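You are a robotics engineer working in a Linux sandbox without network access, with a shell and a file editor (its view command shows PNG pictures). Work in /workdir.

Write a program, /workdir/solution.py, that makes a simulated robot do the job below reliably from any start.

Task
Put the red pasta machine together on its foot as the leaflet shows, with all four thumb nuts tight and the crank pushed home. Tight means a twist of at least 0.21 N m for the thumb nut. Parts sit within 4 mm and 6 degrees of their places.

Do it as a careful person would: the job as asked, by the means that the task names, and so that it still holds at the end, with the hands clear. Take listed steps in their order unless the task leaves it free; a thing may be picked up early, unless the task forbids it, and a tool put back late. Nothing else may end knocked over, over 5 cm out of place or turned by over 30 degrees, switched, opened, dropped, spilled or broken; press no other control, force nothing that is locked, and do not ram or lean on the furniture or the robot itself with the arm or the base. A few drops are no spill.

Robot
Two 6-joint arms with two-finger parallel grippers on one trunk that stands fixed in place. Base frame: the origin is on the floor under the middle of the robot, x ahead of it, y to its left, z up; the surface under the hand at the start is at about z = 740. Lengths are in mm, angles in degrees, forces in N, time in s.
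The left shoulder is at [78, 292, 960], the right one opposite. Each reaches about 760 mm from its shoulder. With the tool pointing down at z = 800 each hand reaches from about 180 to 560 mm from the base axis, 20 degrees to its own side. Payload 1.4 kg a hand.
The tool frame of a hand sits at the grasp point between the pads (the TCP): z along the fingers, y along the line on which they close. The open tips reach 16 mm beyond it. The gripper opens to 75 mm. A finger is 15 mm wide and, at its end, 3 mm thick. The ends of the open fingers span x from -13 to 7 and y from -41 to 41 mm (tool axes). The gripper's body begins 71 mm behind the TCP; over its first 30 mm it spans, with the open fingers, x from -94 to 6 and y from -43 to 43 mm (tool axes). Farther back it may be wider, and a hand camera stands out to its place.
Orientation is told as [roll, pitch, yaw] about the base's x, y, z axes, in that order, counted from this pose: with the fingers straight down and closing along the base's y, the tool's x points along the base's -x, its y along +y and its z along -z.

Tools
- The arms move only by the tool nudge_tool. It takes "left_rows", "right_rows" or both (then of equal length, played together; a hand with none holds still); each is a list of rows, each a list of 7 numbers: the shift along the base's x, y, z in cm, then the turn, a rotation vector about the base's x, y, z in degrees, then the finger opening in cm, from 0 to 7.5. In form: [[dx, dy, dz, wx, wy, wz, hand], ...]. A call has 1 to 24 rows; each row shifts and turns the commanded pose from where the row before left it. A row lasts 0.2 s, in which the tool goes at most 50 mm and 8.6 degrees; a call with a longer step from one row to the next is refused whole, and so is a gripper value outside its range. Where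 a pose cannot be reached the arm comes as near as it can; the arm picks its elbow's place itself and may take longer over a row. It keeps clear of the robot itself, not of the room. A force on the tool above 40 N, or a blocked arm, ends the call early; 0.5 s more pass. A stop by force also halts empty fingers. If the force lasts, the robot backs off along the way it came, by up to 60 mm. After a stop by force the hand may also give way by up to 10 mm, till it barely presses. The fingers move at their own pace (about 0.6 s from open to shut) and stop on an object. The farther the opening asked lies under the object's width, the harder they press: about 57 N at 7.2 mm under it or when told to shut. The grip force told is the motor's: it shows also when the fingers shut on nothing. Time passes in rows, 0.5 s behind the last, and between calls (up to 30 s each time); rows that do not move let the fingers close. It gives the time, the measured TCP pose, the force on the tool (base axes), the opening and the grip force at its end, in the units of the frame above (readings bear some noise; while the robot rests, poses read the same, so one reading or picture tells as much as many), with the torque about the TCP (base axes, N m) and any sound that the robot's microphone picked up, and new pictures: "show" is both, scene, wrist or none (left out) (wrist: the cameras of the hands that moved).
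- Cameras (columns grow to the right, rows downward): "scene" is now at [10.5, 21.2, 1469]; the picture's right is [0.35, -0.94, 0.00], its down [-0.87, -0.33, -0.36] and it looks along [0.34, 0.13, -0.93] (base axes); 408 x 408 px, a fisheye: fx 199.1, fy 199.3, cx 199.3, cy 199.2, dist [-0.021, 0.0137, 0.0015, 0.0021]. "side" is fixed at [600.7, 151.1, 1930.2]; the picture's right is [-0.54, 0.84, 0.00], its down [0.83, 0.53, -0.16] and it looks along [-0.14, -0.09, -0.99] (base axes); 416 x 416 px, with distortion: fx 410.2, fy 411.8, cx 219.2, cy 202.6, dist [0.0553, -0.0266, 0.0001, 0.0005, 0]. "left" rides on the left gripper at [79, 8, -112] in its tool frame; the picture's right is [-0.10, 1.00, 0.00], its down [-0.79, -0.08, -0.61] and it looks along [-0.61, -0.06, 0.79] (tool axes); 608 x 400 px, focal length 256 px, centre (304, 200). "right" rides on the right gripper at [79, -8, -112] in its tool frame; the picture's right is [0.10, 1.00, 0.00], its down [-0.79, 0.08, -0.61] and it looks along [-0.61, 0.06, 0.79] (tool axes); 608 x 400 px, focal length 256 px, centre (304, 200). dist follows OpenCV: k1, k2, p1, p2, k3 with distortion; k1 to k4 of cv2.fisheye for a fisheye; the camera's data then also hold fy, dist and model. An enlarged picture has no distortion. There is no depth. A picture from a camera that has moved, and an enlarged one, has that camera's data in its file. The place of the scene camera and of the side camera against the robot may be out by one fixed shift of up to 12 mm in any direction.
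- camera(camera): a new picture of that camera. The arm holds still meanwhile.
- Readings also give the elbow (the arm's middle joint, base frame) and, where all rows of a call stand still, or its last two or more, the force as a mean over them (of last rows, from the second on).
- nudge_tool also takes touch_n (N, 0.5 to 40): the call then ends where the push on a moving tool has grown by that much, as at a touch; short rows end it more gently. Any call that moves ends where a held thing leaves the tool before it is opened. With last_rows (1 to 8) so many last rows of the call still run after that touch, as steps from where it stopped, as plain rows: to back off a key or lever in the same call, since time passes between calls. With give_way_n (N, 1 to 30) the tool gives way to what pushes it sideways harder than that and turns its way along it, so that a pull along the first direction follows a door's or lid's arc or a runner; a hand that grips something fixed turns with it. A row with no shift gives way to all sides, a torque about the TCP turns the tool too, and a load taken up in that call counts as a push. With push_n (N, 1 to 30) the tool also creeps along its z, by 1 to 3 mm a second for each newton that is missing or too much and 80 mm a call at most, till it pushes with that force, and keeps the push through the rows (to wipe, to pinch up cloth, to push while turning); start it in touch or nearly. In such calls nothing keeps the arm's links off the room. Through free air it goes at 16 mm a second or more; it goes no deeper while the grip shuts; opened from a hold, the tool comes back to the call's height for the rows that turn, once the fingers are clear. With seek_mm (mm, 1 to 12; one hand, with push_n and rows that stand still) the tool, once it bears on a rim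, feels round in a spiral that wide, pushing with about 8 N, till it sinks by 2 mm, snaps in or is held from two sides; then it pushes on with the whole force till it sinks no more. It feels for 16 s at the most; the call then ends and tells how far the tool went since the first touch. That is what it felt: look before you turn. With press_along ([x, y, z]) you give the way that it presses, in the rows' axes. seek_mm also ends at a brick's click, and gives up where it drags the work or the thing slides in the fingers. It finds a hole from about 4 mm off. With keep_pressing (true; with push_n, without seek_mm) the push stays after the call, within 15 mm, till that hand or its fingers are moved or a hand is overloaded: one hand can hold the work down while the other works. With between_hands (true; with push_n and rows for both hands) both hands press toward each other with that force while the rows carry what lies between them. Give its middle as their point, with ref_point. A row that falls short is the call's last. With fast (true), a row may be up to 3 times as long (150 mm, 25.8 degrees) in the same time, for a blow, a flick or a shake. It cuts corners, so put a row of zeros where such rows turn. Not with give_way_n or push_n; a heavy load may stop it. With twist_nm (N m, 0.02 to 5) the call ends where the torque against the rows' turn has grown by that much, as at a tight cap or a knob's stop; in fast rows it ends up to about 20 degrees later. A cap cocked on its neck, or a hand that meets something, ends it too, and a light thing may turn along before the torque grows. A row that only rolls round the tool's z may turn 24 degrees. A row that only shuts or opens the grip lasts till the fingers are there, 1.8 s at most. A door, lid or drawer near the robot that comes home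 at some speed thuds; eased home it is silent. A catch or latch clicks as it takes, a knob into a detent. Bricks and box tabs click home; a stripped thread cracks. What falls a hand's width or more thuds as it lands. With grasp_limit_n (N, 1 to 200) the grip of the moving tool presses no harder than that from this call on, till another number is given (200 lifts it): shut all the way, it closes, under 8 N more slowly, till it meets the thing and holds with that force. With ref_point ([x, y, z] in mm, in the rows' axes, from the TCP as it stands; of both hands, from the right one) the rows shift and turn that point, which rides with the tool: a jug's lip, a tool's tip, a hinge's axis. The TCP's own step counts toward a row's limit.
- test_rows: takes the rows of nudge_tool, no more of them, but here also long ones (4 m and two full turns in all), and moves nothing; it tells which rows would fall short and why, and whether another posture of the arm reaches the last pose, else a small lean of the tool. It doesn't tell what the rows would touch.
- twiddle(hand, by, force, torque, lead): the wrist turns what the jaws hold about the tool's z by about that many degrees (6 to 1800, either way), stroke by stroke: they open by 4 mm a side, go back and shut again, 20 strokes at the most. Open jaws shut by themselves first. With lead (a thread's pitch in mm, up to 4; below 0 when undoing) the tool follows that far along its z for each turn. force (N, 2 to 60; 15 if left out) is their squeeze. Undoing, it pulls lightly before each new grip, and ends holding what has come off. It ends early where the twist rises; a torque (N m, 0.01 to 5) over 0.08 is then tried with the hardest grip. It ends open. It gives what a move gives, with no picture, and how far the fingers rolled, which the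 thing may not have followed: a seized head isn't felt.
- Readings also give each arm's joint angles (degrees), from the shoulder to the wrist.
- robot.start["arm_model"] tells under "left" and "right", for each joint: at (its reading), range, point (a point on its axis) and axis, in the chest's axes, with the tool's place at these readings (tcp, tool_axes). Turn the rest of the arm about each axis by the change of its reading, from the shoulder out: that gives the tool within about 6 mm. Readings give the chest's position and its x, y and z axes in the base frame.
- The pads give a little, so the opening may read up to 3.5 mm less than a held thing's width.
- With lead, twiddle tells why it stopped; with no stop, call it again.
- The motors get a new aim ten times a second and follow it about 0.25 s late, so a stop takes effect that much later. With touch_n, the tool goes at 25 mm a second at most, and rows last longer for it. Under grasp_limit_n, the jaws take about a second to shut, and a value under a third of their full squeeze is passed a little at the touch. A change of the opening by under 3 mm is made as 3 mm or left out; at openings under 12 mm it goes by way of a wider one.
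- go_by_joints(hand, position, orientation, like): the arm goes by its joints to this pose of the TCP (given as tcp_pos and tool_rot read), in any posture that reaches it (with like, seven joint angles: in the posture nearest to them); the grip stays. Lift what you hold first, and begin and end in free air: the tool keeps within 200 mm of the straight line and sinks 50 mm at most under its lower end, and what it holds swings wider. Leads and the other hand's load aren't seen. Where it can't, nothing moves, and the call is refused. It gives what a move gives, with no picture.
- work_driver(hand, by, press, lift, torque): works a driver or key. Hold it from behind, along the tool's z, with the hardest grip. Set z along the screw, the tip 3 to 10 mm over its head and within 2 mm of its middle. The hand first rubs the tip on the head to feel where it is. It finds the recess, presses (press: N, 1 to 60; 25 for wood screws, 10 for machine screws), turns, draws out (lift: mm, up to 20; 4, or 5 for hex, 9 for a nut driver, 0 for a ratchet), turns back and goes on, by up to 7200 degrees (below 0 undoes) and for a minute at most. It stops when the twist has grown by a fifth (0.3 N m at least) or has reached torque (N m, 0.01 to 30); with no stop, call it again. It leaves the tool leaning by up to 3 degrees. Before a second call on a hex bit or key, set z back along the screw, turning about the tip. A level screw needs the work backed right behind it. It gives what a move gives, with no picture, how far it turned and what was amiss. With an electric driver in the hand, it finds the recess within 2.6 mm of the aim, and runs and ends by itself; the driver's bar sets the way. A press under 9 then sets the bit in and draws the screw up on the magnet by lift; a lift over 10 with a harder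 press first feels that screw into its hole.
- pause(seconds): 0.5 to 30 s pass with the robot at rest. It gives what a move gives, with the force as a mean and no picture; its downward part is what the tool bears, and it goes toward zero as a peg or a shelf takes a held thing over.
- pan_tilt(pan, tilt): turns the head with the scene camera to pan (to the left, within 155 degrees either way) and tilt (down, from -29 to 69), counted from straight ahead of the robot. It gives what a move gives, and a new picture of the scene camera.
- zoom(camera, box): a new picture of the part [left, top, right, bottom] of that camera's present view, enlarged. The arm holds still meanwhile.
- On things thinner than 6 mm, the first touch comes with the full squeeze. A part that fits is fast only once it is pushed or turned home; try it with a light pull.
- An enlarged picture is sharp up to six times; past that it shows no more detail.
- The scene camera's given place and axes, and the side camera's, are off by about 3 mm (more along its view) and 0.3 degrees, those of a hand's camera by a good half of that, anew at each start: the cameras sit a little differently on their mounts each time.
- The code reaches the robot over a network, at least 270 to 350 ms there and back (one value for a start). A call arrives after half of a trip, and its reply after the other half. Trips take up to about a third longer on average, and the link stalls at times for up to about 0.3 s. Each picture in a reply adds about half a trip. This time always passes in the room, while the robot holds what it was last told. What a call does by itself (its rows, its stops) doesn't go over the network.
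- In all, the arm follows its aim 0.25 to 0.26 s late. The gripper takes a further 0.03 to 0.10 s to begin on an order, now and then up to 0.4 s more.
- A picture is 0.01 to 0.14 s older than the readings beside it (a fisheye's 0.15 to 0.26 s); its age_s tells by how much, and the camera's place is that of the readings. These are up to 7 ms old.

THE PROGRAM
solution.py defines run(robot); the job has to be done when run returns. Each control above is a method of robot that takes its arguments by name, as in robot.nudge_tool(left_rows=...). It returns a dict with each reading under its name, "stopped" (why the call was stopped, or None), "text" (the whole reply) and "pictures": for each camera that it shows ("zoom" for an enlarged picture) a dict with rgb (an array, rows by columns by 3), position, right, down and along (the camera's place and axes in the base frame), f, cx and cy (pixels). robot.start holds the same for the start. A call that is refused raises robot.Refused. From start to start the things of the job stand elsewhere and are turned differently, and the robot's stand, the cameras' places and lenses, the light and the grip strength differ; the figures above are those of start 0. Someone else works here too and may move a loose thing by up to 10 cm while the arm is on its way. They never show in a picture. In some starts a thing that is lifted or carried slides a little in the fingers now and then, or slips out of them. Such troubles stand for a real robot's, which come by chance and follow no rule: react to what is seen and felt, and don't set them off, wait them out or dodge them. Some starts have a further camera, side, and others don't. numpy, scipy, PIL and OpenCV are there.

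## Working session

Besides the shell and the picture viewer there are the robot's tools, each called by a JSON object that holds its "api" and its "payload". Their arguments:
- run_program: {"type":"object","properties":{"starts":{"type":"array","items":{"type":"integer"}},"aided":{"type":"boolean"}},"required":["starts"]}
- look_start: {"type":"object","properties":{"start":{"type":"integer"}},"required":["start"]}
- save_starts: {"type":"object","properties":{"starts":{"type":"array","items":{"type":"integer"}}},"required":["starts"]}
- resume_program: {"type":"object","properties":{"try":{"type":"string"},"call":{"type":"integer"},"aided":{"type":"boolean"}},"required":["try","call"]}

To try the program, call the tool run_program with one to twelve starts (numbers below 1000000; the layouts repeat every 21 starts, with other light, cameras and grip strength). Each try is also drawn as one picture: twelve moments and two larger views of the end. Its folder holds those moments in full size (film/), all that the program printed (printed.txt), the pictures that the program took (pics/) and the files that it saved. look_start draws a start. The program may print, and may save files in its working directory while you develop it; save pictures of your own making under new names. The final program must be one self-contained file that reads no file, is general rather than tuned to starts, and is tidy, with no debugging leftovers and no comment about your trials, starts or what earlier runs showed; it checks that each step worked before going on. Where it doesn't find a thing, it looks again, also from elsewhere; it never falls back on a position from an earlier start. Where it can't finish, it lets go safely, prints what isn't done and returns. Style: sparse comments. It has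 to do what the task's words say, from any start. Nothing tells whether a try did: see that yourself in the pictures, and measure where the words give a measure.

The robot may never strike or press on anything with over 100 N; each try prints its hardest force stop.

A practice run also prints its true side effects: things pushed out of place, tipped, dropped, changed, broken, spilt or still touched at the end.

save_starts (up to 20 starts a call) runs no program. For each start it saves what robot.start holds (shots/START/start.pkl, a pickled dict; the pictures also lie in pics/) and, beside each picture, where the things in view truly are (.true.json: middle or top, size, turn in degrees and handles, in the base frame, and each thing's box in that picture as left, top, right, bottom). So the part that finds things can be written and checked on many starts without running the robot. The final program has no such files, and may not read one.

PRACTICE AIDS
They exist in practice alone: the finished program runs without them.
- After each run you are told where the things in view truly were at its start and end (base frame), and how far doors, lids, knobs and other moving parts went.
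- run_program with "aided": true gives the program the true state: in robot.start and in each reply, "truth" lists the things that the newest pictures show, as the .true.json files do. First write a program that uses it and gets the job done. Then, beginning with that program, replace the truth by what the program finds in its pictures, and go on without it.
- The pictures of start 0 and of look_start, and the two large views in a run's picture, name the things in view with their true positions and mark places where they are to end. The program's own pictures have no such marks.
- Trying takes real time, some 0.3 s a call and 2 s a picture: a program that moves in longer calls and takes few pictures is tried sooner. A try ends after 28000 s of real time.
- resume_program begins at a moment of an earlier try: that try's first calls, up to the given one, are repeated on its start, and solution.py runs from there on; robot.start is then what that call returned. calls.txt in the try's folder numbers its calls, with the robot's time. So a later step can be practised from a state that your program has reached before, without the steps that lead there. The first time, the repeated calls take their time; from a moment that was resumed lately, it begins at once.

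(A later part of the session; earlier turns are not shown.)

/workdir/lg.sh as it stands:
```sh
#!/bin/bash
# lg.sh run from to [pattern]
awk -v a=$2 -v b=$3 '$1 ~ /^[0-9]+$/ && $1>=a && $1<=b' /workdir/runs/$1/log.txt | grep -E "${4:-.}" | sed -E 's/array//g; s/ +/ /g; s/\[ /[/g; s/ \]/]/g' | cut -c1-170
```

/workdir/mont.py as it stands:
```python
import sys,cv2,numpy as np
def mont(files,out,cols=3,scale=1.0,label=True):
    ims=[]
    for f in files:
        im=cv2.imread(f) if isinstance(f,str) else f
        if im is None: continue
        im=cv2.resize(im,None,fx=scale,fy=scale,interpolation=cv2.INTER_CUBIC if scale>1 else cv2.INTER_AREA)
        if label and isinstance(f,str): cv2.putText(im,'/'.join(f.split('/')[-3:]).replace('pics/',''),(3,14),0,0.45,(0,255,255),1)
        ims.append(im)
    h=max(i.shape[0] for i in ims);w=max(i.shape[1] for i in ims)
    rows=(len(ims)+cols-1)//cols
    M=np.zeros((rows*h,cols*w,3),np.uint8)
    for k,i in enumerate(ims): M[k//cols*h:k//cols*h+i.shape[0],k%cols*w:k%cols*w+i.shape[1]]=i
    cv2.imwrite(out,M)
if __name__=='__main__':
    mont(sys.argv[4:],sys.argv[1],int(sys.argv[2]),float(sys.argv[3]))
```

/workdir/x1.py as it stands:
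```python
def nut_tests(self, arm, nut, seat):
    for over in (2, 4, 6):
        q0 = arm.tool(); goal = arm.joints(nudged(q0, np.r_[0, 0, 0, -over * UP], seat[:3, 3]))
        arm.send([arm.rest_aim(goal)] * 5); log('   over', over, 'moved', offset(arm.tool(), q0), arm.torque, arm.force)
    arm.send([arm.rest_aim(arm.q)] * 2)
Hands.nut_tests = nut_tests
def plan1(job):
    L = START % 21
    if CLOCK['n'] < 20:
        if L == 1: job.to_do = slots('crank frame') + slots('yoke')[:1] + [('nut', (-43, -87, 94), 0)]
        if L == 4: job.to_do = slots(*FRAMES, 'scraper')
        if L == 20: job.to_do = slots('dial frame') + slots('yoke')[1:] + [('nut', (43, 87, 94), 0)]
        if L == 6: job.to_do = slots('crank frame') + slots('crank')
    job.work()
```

View /workdir/v/a.png

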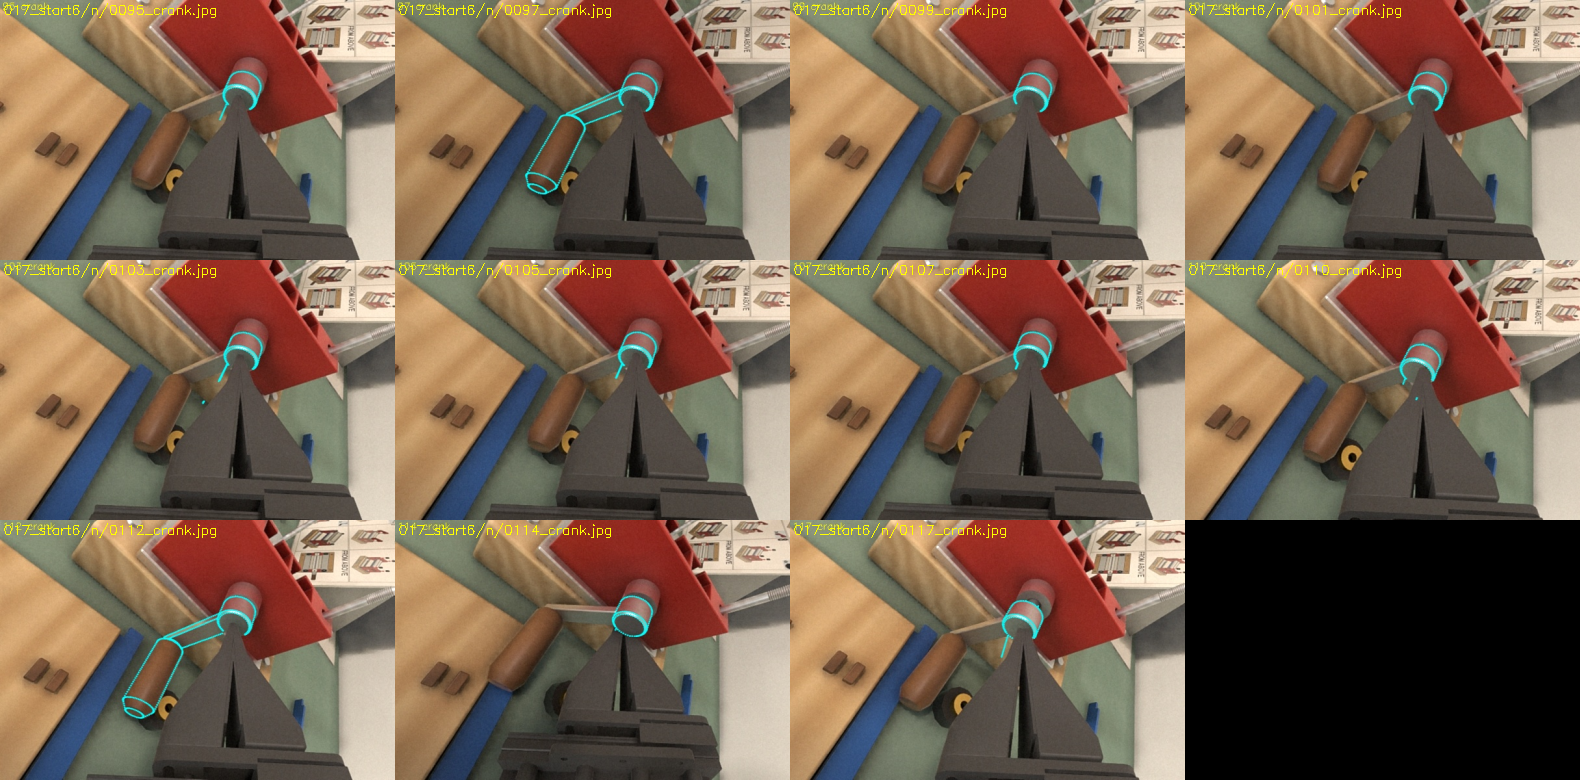

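```bash
cd /workdir && ./lg.sh 016_start1 75 128 'aim|sink|stuck|load|anchor' | head -48; ./lg.sh 016_start1 145 152 | tail -12
```

```text
 75 162 load [1.09 0.21 0.47 0.15 0.09 0.08] q 0.87 n 1130
 78 170 anchor [4.08 -1.7 3.92 -0.68 0.82 -0.08] q 0.59 n 1618
 78 170 load [0.5 -0.06 -0.07 -0.22 -0.54 -0.01] q 0.89 n 477
 80 173 anchor [-5.29 -2.25 2.77 0.4 -0.3 -0.08] q 0.57 n 1730
 80 173 load [-0.19 0.17 0.53 0.02 0.71 -0.16] q 0.89 n 832
 80 173 aim [3.48 5.27 6.73 -0.28 1. -0.03] miss 5.4
 81 175 aim [-2.35 -1.15 5.83 -0.31 0.49 -0.21] miss 2.5
 82 176 aim [-1.28 0.51 5.6 0.09 0.25 0.12] miss 1.7
 84 178 anchor [-5.05 -0.19 2.79 -0.33 -0.61 -0.28] q 0.61 n 1360
 84 178 load [-1.86 -0.38 0.85 0.12 -0.24 0.12] q 0.88 n 853
 84 178 aim [2.71 0.38 2.85 0.59 0.51 0.56] miss 2.2
 85 180 aim [0.03 0.13 2.69 0.49 1.09 0.18] miss 0.8
 86 183 sink 0 at [-1.19 -0.42 44.66 -0.39 0. 0.11] stop 39.0 [-0.5 0.3 -1.]
 87 189 sink 1 at [2.04 -1.51 44.94 -0.72 -0.36 0.23] stop 41.2 [-2.9 1.6 -1.1]
 88 195 sink 2 at [0.98 0.26 45.12 -0.16 -0.41 0.5] stop 41.4 [-0.8 1.8 -1.1]
 89 195 anchor [-3. -0.5 0.69 -0.36 -0.04 -0.41] q 0.63 n 1110
 89 195 load [-2.84 0.71 1.12 -0.19 -0.38 -0.03] q 0.88 n 895
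 89 195 stuck at [1.36 1.29 44.64 -0.06 -0.74 0.85]
 91 197 anchor [-0.58 -0.19 1.19 -0.37 0.13 -0.21] q 0.62 n 1140
 91 197 load [-1.48 0.55 0.51 -0.17 -0.22 -0.19] q 0.89 n 882
 91 197 aim [-0.72 1.28 0.78 0.32 -0.67 0.35] miss 1.4
 92 199 aim [-0.5 1.4 1.18 0.18 -0.61 0.16] miss 1.4
 93 201 aim [-0.19 0.56 8.44 -0.56 -1.22 0.12] miss 1.2
 95 202 anchor [-1.21 1.44 0.02 -0.14 -0.07 0.06] q 0.61 n 1200
 95 202 load [-0.46 0.36 0.51 -0.15 0.07 -0.12] q 0.87 n 852
 95 202 aim [-0.26 -1.06 5.53 -0.63 -1.01 -0.06] miss 0.8
 96 206 sink 0 at [-2.15 0.43 45.05 -0.1 -0.1 -0.18] stop 39.0 [-0.2 0. -0.4]
 97 211 sink 1 at [1.43 -3.95 45.15 -0.3 -0.42 -0.15] stop 41.6 [-1.9 2.4 -2.8]
 98 217 sink 2 at [-1.05 -1.51 45.35 -0.11 -0.12 -0.23] stop 41.6 [-2.8 2. -1.4]
 99 217 anchor [-1.44 0.9 1.05 -0.14 -0.59 -0.06] q 0.58 n 1181
 99 217 load [-0.98 0.48 0.49 -0.15 -0.11 0.] q 0.89 n 882
 99 217 stuck at [-0.67 -2.07 44.46 -0.15 0.37 -0.21]
 101 219 anchor [-1.44 -0.12 0.5 -0.32 -0.52 -0.15] q 0.57 n 1189
 101 219 load [-1.86 0.55 0.51 -0.21 -0.46 -0.06] q 0.89 n 881
 101 219 aim [-0.35 -1.53 1.29 0.04 0.37 -0.22] miss 1.3
 102 221 aim [1.02 0.06 3.07 0.28 -0.04 0.04] miss 0.7
 103 224 sink 0 at [-0.1 1.38 44.42 -0.02 -0.28 0.14] stop 39.0 [2.3 -3.8 4.]
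 104 230 sink 1 at [1.86 -0.38 44.54 -0.18 -0.46 0.09] stop 40.9 [-0.1 -1.2 1.8]
 105 236 sink 2 at [4. 0.94 44.97 -0.4 -0.54 0.28] stop 41.0 [-0.8 1.2 -0.8]
 106 236 anchor [0.24 -0.8 -1.88 -0.15 -0.28 -0.41] q 0.59 n 1207
 106 236 load [-2.06 0.6 0.58 -0.4 -0.42 -0.13] q 0.88 n 862
 106 236 stuck at [2.49 1.86 46.87 -0.69 -0.71 0.56]
 108 238 anchor [-0.93 -0.67 0.61 -0.29 -0.32 -0.37] q 0.54 n 1309
 108 238 load [-0.77 0.34 0. -0.18 -0.24 -0.2] q 0.88 n 838
 108 238 aim [2.49 2.49 3.2 0.17 -0.03 0.35] miss 3.0
 109 240 aim [3.29 2.59 3.34 0.23 0.16 -0.06] miss 3.5
 110 242 aim [0.73 1.14 4.2 -0.65 0.89 0.09] miss 1.4
 112 243 anchor [-1.95 1.86 1.15 -0.35 -0.52 -0.03] q 0.58 n 1285
 145 317 load [1.05 -0.22 0.17 0.12 0.06 0.1] q 0.87 n 1115
 145 317 goal [0. 0. 0. 0. 0. 0.] lean 45
 147 327 travel left 35 rows; miss [0.34 0.97 -1.2 0.84 -0.02 0.05] [-2.32 -2.74 -3.94] bias [-0.12 -0.36 0.16 -0.66 0.1 -0.01]
 148 327 anchor [5.93 2.38 6.88 0.86 -0.93 0.63] q 0.77 n 1753
 148 327 load [0.42 0.04 -0.21 -0.01 -0.34 0.13] q 0.89 n 472
 150 329 anchor [3.75 -1.54 0.45 0.31 1.29 0.56] q 0.88 n 1200
 150 329 load [1.14 -1.28 -1.02 0.49 0.62 0.26] q 0.88 n 868
 150 329 aim [-8.39 3.05 -0.01 0.41 0.27 -0.45] miss 7.4
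 151 331 pulse [0. 0. 0. -2.17 1.12 0.] got [-0.04 0.49 -1.06 -1.3 1.01 0.03]
 151 331 aim [-0.15 0.15 5.07 -0.36 -1.68 0.21] miss 0.9
 151 331 TROUBLE out of reach
```

```bash
cd /workdir && ./lg.sh 016_start4 70 400 '==|goal|sink|stuck|led in|TROUB|seat|TEXT' | head -60
```

```text
 77 164 sink 0 at [0.74 -0.88 94.52 -0.27 0.31 0.13] stop 101.0 [-2.7 -2.7 -3.9]
 78 168 sink 0 at [0.92 -0.72 61.61 -0.21 0.34 0.05] stop 66.5 [-0.9 0.5 -4.6]
 79 172 sink 0 at [0.66 -0.91 29.68 -0.22 0.46 0.04] stop 33.6 [1. 0.2 -2.8]
 80 176 sink 0 at [0.51 -0.67 -0.16 -0.16 0.27 -0.02] stop 1.7 [1.6 1.1 -2.6]
 83 179 seat [0.43 -0.46 -0.16 -0.41 -0.39 -0.32] q 0.87 n 1033
 83 179 == scraper right from [559.84 -416.92 747.46] to [523.38 -2.27 822.] cost 4.6 final 1 rough 0 gap 9 lean 27 27 pinch [0. 20. 10.] [1. 0. 0.]
 92 196 goal [0. 0. 0. 0. 0. 180.] lean 25
 102 218 led in to [-3.15 -1.52 -4.57 -0.99 0.49 -1.]
 103 221 sink 0 at [0.08 -0.26 22.33 -0.68 -0.41 -0.34] stop 14.0 [2.6 1.9 4.3]
 104 227 sink 1 at [-1.67 -4.72 12.47 -1.42 0.72 -0.49] stop 18.8 [-0.3 -0.2 -0.3]
 105 230 sink 0 at [-1.5 -4.73 11.15 -0.78 -0.39 -0.52] stop -2.5 [-4.8 -2.4 1.1]
 106 236 sink 1 at [-0.16 -5.31 11.4 -1.07 0.07 -0.69] stop 7.7 [-0.7 -0.6 2.5]
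 107 242 sink 2 at [-0.27 -4.18 11.52 -0.97 -0.02 -0.54] stop 7.9 [1.7 1.6 3.2]
 108 242 stuck at [0.81 -5.68 15.09 -1.5 -0.12 -0.85]
 112 253 led in to [-1.05 -0.92 -17.48 -0.74 0.73 -0.68]
 113 256 sink 0 at [0.14 1.41 4.75 0.67 0.24 -0.49] stop -2.5 [4.2 2.2 4.4]
 114 262 sink 1 at [-0.91 1.67 5.36 0.58 0.51 -0.45] stop 1.2 [-5.5 -2.7 -1.3]
 115 268 sink 2 at [-0.42 1.28 5.14 0.59 0.42 -0.4] stop 1.9 [1. 0.3 1.4]
 116 268 stuck at [-0.37 2.19 5.5 0.35 0.46 -0.08]
 126 288 led in to [-0.63 -0.08 -12.96 -0.59 0.18 0.12]
 127 292 sink 0 at [-1.85 0.91 2.76 0.32 0.24 0.08] stop -2.5 [1. 1.2 3.2]
 130 295 seat [-0.57 -0.21 2.57 -0.34 2.01 -0.02] q 0.86 n 709
 130 295 == scraper right from [583.95 -173.83 747.5] to [355. -500. 740.] cost 12.8 final 0 rough 1 gap 9 lean 27 27 pinch [0. -68. 11.] [0.93 0.37 0.]
 139 313 TROUBLE the scraper is not seen in the hand
 144 327 == scraper right from [358.38 -502.06 747.5] to [496.39 -2.03 822.] cost 3.6 final 1 rough 0 gap 9 lean 27 27 pinch [0. 0. 10.] [1. 0. 0.]
 146 329 TROUBLE the scraper is gone
 158 342 == scraper right from [356.41 -516.75 747.45] to [496.39 -2.03 822.] cost 3.6 final 1 rough 0 gap 9 lean 27 27 pinch [0. 0. 10.] [1. 0. 0.]
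 167 362 goal [0. 0. 0. 0. 0. 180.] lean 26
 177 387 led in to [-1.68 1.41 -3.53 0.64 0.81 -0.24]
 178 390 sink 0 at [-0.96 2.98 20.05 1.24 0.61 -0.18] stop 14.0 [-0.5 -0.6 3.1]
 179 396 sink 1 at [-1.09 2.98 20.33 1.23 0.52 -0.22] stop 16.6 [0.8 -1.1 1.1]
 180 402 sink 2 at [-1.19 3.38 20.45 1.24 0.62 -0.08] stop 16.8 [0.6 -0.6 0.6]
 181 402 stuck at [-0.07 5.78 21.11 2.79 2.01 -0.22]
 189 420 led in to [-1.83 -1.18 -9.98 -0.54 0.97 -0.2]
 190 422 sink 0 at [-2.24 -1.1 7.75 -0.36 0.51 -0.13] stop 14.0 [-1.6 -1.1 -1.]
 191 426 sink 0 at [-1.37 -1.06 5.22 -0.26 0.33 -0.12] stop -2.5 [-1. 1.6 5.4]
 192 431 sink 1 at [-2.14 -0.17 5.54 -0.26 0.42 0.02] stop 1.7 [0.7 0.8 3.1]
 193 437 sink 2 at [-1.81 -0.66 5.74 -0.26 0.42 -0.08] stop 2.0 [1.3 0. 1.5]
 194 437 stuck at [-1.15 0.35 6.71 -0.61 1.18 -0.06]
 208 463 led in to [-2.13 -1.94 -7.95 -1.03 0.13 0.44]
 209 466 sink 0 at [-1.88 -1.94 11.16 -0.95 0.02 0.5] stop 14.0 [1.9 1.1 0.6]
 210 469 sink 0 at [-1.26 -2.49 7.02 -0.86 -0.08 0.45] stop -2.5 [-0.9 -0.3 6.5]
 211 475 sink 1 at [-1.5 -2.54 7.36 -0.77 -0.09 0.35] stop 3.5 [-4.5 -1.2 0.8]
 212 481 sink 2 at [-1.58 -1.6 7.73 -0.67 -0. 0.48] stop 3.9 [-0.2 -0.7 1.3]
 213 481 stuck at [-1.06 -2.16 13.83 -0.27 -0.58 -0.24]
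 227 507 led in to [-4.49 -3.27 -7.06 -0.82 0.93 -0.58]
 228 510 sink 0 at [-3.02 -2.77 19.67 -0.63 0.56 -0.55] stop 14.0 [1.6 1.6 5.5]
 229 516 sink 1 at [-3.21 -2.29 19.77 -0.63 0.55 -0.55] stop 16.2 [1.2 0.5 3.9]
 230 522 sink 2 at [-3.24 -2.32 19.6 -0.52 0.55 -0.45] stop 16.3 [-2.5 -2. 2.]
 231 522 stuck at [-2.48 -1.58 19.34 -3.8 -1.83 -0.94]
 243 545 led in to [-3.96 -3.38 -5.96 -0.93 1.12 -1.16]
 244 548 sink 0 at [-1.4 -2.84 17.18 -0.65 0.42 -0.77] stop 14.0 [1.8 2. 4.2]
 245 554 sink 1 at [-2.24 -1.61 17.42 -0.54 0.42 -0.57] stop 13.7 [0.9 0.5 1.7]
 246 559 sink 2 at [-1.53 -2.39 17.21 -0.54 0.42 -0.67] stop 13.9 [0. 0.2 0.8]
 247 559 stuck at [-1.55 -5.97 19.48 -3.15 0.44 -0.73]
 247 559 TROUBLE the scraper does not go in
 254 579 == scraper right from [359.5 -504.59 747.5] to [496.39 -2.03 822.] cost 3.6 final 1 rough 0 gap 9 lean 27 27 pinch [0. 0. 10.] [1. 0. 0.]
 264 594 goal [0. 0. 0. 0. 0. 180.] lean 27
 271 614 led in to [-7.47 -6.47 -3.38 -1.67 1.38 -1.37]
 272 617 sink 0 at [-2.38 -3.7 23.41 -1.08 0.21 -0.97] stop 14.0 [-1.7 0.2 5.2]
```

```bash
cd /workdir && r=runs/016_start1/n; python mont.py v/a.png 3 0.9 $r/0078_anchor.jpg $r/0084_anchor.jpg $r/0084_load.jpg $r/0150_anchor.jpg runs/016_start4/n/0116_load.jpg runs/016_start4/n/0130_seat.jpg
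```

```text
(no output)
```

View /workdir/v/a.png

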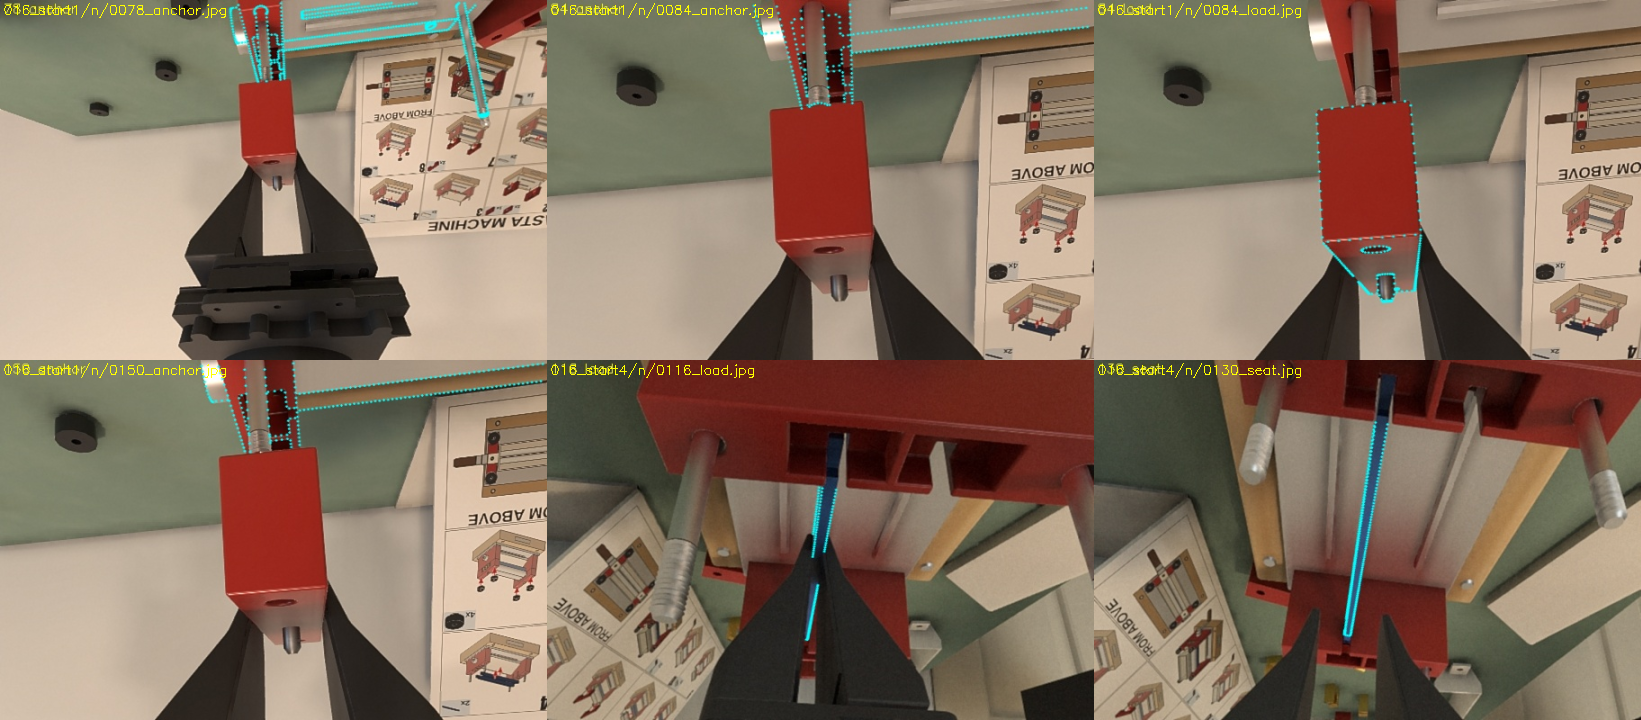

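```bash
cd /workdir && ./lg.sh 016_start20 133 176 'aim|pulse|nut at|anchor|load' | sed "s/{'centre.*//"; cat runs/01[56]*/log.txt | awk '$3=="anchor"{for(i=1;i<=NF;i++) if($i=="q") h[int($(i+1)*20)]++} END{for(k=0;k<20;k++) if(h[k]) printf "%.2f:%d ",k/20,h[k]; print ""}'; r=runs/016_start20/n; python mont.py v/a.png 3 0.9 $r/0147_anchor.jpg $r/0147_load.jpg $r/0173_load.jpg $r/0182_nut.jpg runs/016_start1/n/0238_load.jpg runs/016_start1/n/0243_load.jpg
```

```text
 133 276 load [0.39 -1.05 0.07 -0.3 0.55 -1.3] q 0.80 n 1065
 135 282 anchor [-0.7 1.14 0.48 0.27 0.32 0.39] q 0.82 n 1707
 135 282 load [2.33 0.43 -1.21 -0.29 -0.52 -0.13] q 0.88 n 233
 137 284 anchor [0.82 -1.17 -0.51 0.16 0.3 -0.1] q 0.80 n 800
 137 284 load [-1.37 -0.44 1.18 0.36 0.26 -0.81] q 0.81 n 717
 137 284 aim [-2.08 1.73 6.13 0.42 -0.12 -0.75] miss 4.4
 138 287 pulse [0. 0. 0. 0. 0.99 6.48] got [-0.06 0.2 -0.3 0.04 0.94 6.3]
 138 287 aim [1.57 -0.06 6.28 -1.49 -1.47 5.26] miss 1.3
 139 288 pulse [0. 0. 0. 0. -0.4 -1.67] got [0.01 0.14 -0.32 0.28 -0.01 -1.49]
 139 288 aim [0.99 1.02 6.41 -0.81 -1.14 3.93] miss 1.6
 140 290 pulse [0. 0. 0. 0. -0.36 0.] got [-0.03 -0.06 0.11 -0.08 -0.2 0.05]
 141 290 anchor [1.25 0.73 -0.67 0.27 0.14 0.03] q 0.75 n 799
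 141 290 load [0.31 -0.31 0.18 0.07 0.63 0.19] q 0.83 n 648
 141 290 aim [-0.74 0.12 6.89 -1.18 -0.62 4.08] miss 2.0
 142 292 pulse [0. 0. 0. 0. 0.59 2.69] got [-0.08 0.01 0.06 -0.19 0.62 2.62]
 142 292 aim [1.6 0.61 6.99 -1.82 -1.39 6.71] miss 1.5
 143 294 pulse [0. 0. 0. 0. -0.49 -1.33] got [-0.06 0.2 -0.44 0.37 -0.62 -1.37]
 143 294 aim [0.69 0.32 6.86 -1.69 -0.83 5.35] miss 0.8
 144 294 anchor [0.27 0.84 0.03 0.16 0.33 0.19] q 0.75 n 818
 144 294 load [0.41 -0.17 0. 0.05 0.32 0.1] q 0.83 n 645
 144 294 aim [-0.04 -0.62 6.81 -1.75 -0.88 5.31] miss 1.4
 145 296 pulse [0. 0. 0. 0. 0.44 1.05] got [-0.06 0.13 -0.21 0.02 0.46 1.06]
 145 296 aim [1.56 0.33 6.98 -1.83 -1.29 6.48] miss 1.3
 147 299 anchor [0.13 -0.54 -0.6 0.13 0.03 -0.24] q 0.85 n 653
 147 299 load [0.04 -0.08 0.15 0.18 0.4 0.11] q 0.86 n 693
 147 299 nut at [0.38 2.87 10.61 0.34 -0.53 1.19] 
 149 306 anchor [0.14 0.3 -0.47 0.05 0.04 -0.04] q 0.85 n 665
 149 306 load [0.48 -0.09 -0.13 0.08 -0.03 0.14] q 0.85 n 682
 149 306 nut at [1.98 2.62 10.52 0.44 -0.83 0.85] 
 150 306 anchor [0.05 0. -0.04 0.01 -0.01 -0.01] q 0.85 n 652
 150 306 load [0.03 -0.02 -0.03 0.05 0.09 -0.] q 0.85 n 686
 152 308 anchor [-0.09 -0.34 0.5 -0.06 0.26 0.09] q 0.81 n 787
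 152 308 load [0.1 0.02 -0.05 0.06 0.02 -0.03] q 0.85 n 660
 152 308 aim [-0.41 2.77 4.29 0.71 -0.38 0.35] miss 4.0
 153 311 pulse [0. 0. 0. 0. 0. 3.56] got [-0.06 0.27 -0.44 0.14 0.04 3.51]
 153 311 aim [1.72 0.35 4.06 -0.79 -0.96 3.53] miss 1.7
 154 312 pulse [0. 0. 0. 0. -0.67 -2.09] got [-0. 0.05 -0.15 0.15 -0.53 -2.24]
 154 312 aim [0.54 0.49 4.01 -0.23 -0.41 1.35] miss 0.8
 155 312 anchor [0.6 0.37 -0.36 0.16 0.28 0.1] q 0.80 n 757
 155 312 load [0.15 0.02 0.02 -0.09 0.28 0.09] q 0.84 n 665
 155 312 aim [-0.85 0.2 4.29 -0.44 -0.44 1.36] miss 1.8
 156 315 pulse [0. 0. 0. 0. 0.57 2.67] got [-0.03 0.2 -0.25 0.08 0.7 2.69]
 156 315 aim [1.19 0.38 4.03 -0.98 -1.08 4.03] miss 1.2
 158 317 anchor [0.12 0.28 -0.39 0.13 0.11 -0.05] q 0.83 n 686
 158 317 load [0.29 -0.15 0.05 0.12 0.37 0.02] q 0.86 n 686
 158 317 nut at [0.73 1.92 10.52 0.25 -0.52 0.96] 
 160 324 anchor [-0.1 -0.92 0.03 0.05 -0. -0.11] q 0.85 n 657
 160 324 load [0.19 -0.05 0.01 0.07 0.05 0.23] q 0.85 n 684
 160 324 nut at [1.09 1.88 10.51 0.34 -0.51 0.96] 
 161 324 anchor [-0.02 -0.13 -0.05 0.05 0.03 -0.02] q 0.85 n 652
 161 324 load [0.06 -0.24 0.02 0.07 0.08 -0.33] q 0.86 n 687
 163 326 anchor [-0.12 0.16 0.29 0. 0.12 0.14] q 0.80 n 774
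 163 326 load [0.2 -0.07 -0.06 0.04 -0.02 0.18] q 0.85 n 648
 163 326 aim [0.34 2.18 5.09 0.51 -0.37 0.38] miss 3.1
 164 329 pulse [0. 0. 0. 0. -0.29 1.83] got [-0.05 0.19 -0.31 0.06 -0.1 1.81]
 164 329 aim [1.63 0.55 4.94 -0.39 -0.67 1.99] miss 1.6
 165 330 pulse [0. 0. 0. 0. -0.63 -1.54] got [-0.08 0.1 -0.18 0.12 -0.74 -1.6]
 165 330 aim [0.84 0.18 4.51 -0.29 -0.15 0.37] miss 0.6
 166 330 anchor [0.35 0.57 0.03 0.02 0.1 0.12] q 0.80 n 769
 166 330 load [-0.25 -0.05 0.18 -0.06 0.22 0.02] q 0.85 n 656
 166 330 aim [-0.56 -0.7 4.92 -0.32 -0.06 0.25] miss 1.6
 167 332 pulse [0. 0. 0. 0. 0.68 2.02] got [-0. 0.21 -0.37 0.13 0.49 2.09]
 167 332 aim [1.25 -1.04 5.13 -0.82 -0.57 2.29] miss 1.4
 168 334 pulse [0. 0. 0. 0. 0. -1.16] got [-0.05 0.01 -0.05 0.05 0.05 -1.12]
 168 334 aim [1.16 0.47 5.28 -0.26 -0.43 1.38] miss 1.1
 169 334 anchor [0.18 0.17 -0.11 0.11 0.28 0.02] q 0.78 n 776
 169 334 load [0.12 0.07 -0.01 0.02 0.09 0.11] q 0.86 n 650
 169 334 aim [0. 0.26 5.41 -0.35 -0.62 1.48] miss 1.0
 171 338 anchor [0.17 -0.25 -0.31 0.07 0.19 -0.02] q 0.86 n 599
 171 338 load [0.41 -0.07 -0.04 0.15 -0.29 -0.04] q 0.84 n 728
 171 338 nut at [-1.28 0. 7.16 -0. -0.4 0.53] 
 173 344 anchor [-0.01 0.43 -0.13 0.03 0.13 0.02] q 0.85 n 591
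 173 344 load [0.51 -0.06 -0.18 0.18 -0.26 -0.4] q 0.84 n 729
 173 344 nut at [-0.66 0.1 6.96 0.05 -0.38 0.18] 
 175 349 anchor [-1.54 -0.01 -1.71 0.57 0.21 0.09] q 0.69 n 1617
 175 349 load [-0.09 0.39 0.19 0.09 -0.24 0.2] q 0.85 n 714
 175 349 nut at [0.08 0.3 6.21 -0.16 -0.44 -88.81] 
0.50:3 0.55:23 0.60:85 0.65:152 0.70:67 0.75:92 0.80:53 0.85:12 
```

View /workdir/v/a.png

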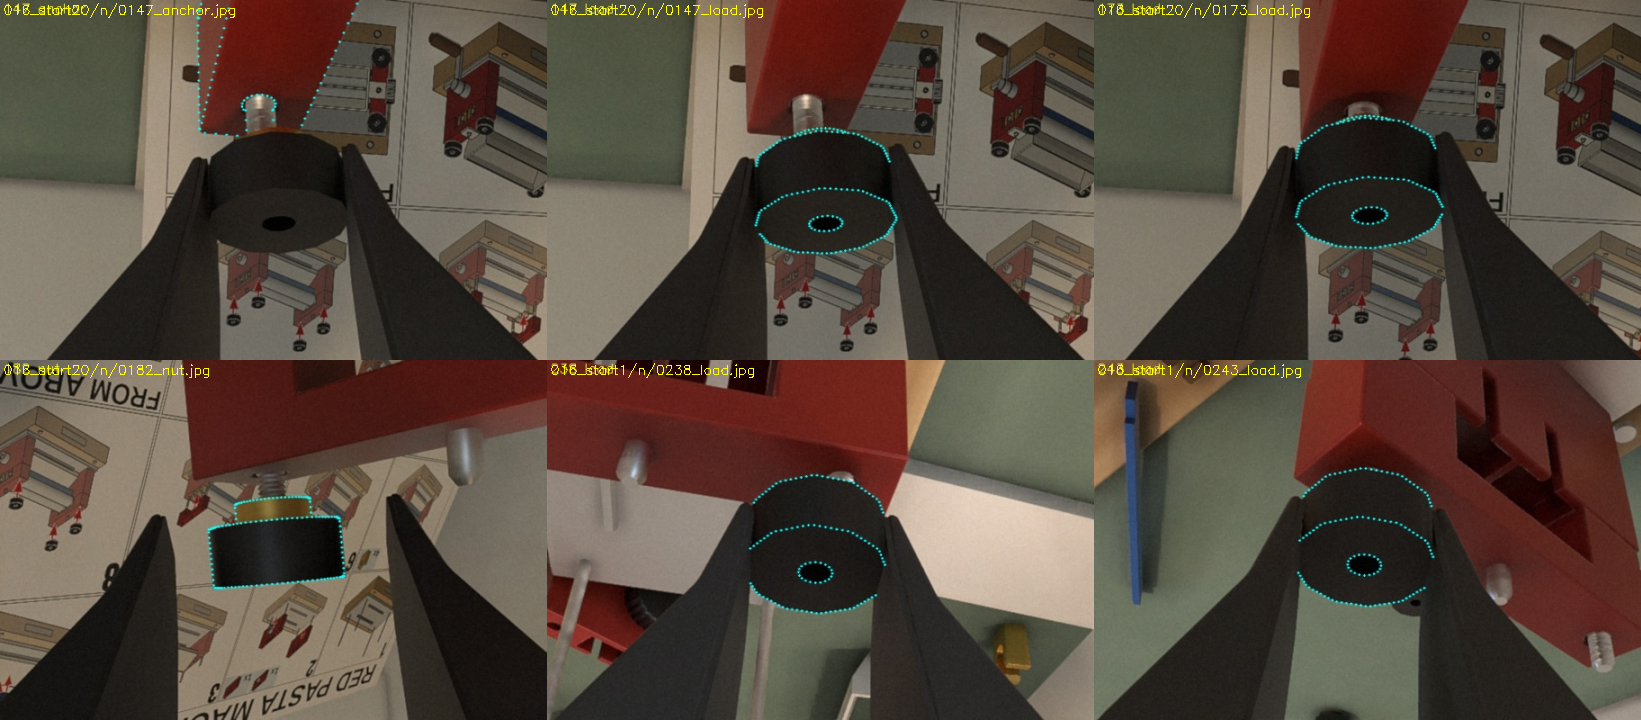

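```bash
cd /workdir; ls; wc -l src/*.py dev.py x1.py x2.py
```

```text
b1.py
base0.py
base1.py
bundle.py
dev.py
dev0.py
e.py
e7.py
e9.py
ed.py
err.pkl
err1.py
err2.py
err3.py
err3f.py
err4.py
fit0.py
fit1.py
fit2.py
fit3.py
fit4.py
fm.py
footfit.pkl
footfit2.pkl
fr1.py
fr2.py
fr3.py
g1.py
g2.py
kin.py
kin0.py
lg.sh
lib.py
mk.sh
models0.py
mont.py
pics
runs
setup.json
shots
solution.py
src
src_014
src_015
st.py
start0
sv
t.py
t_cal.py
t_plan.py
t_reach.py
t_survey.py
truth.py
v
x1.py
x2.py
   100 src/a_math.py
    92 src/b_shapes.py
   116 src/c_parts.py
   317 src/d_arm.py
   206 src/e_view.py
   241 src/f_bench.py
   436 src/g_plan.py
   192 src/h_eyes.py
   337 src/i_hands.py
    99 src/j_job.py
    93 dev.py
    14 x1.py
    26 x2.py
  2269 total
```

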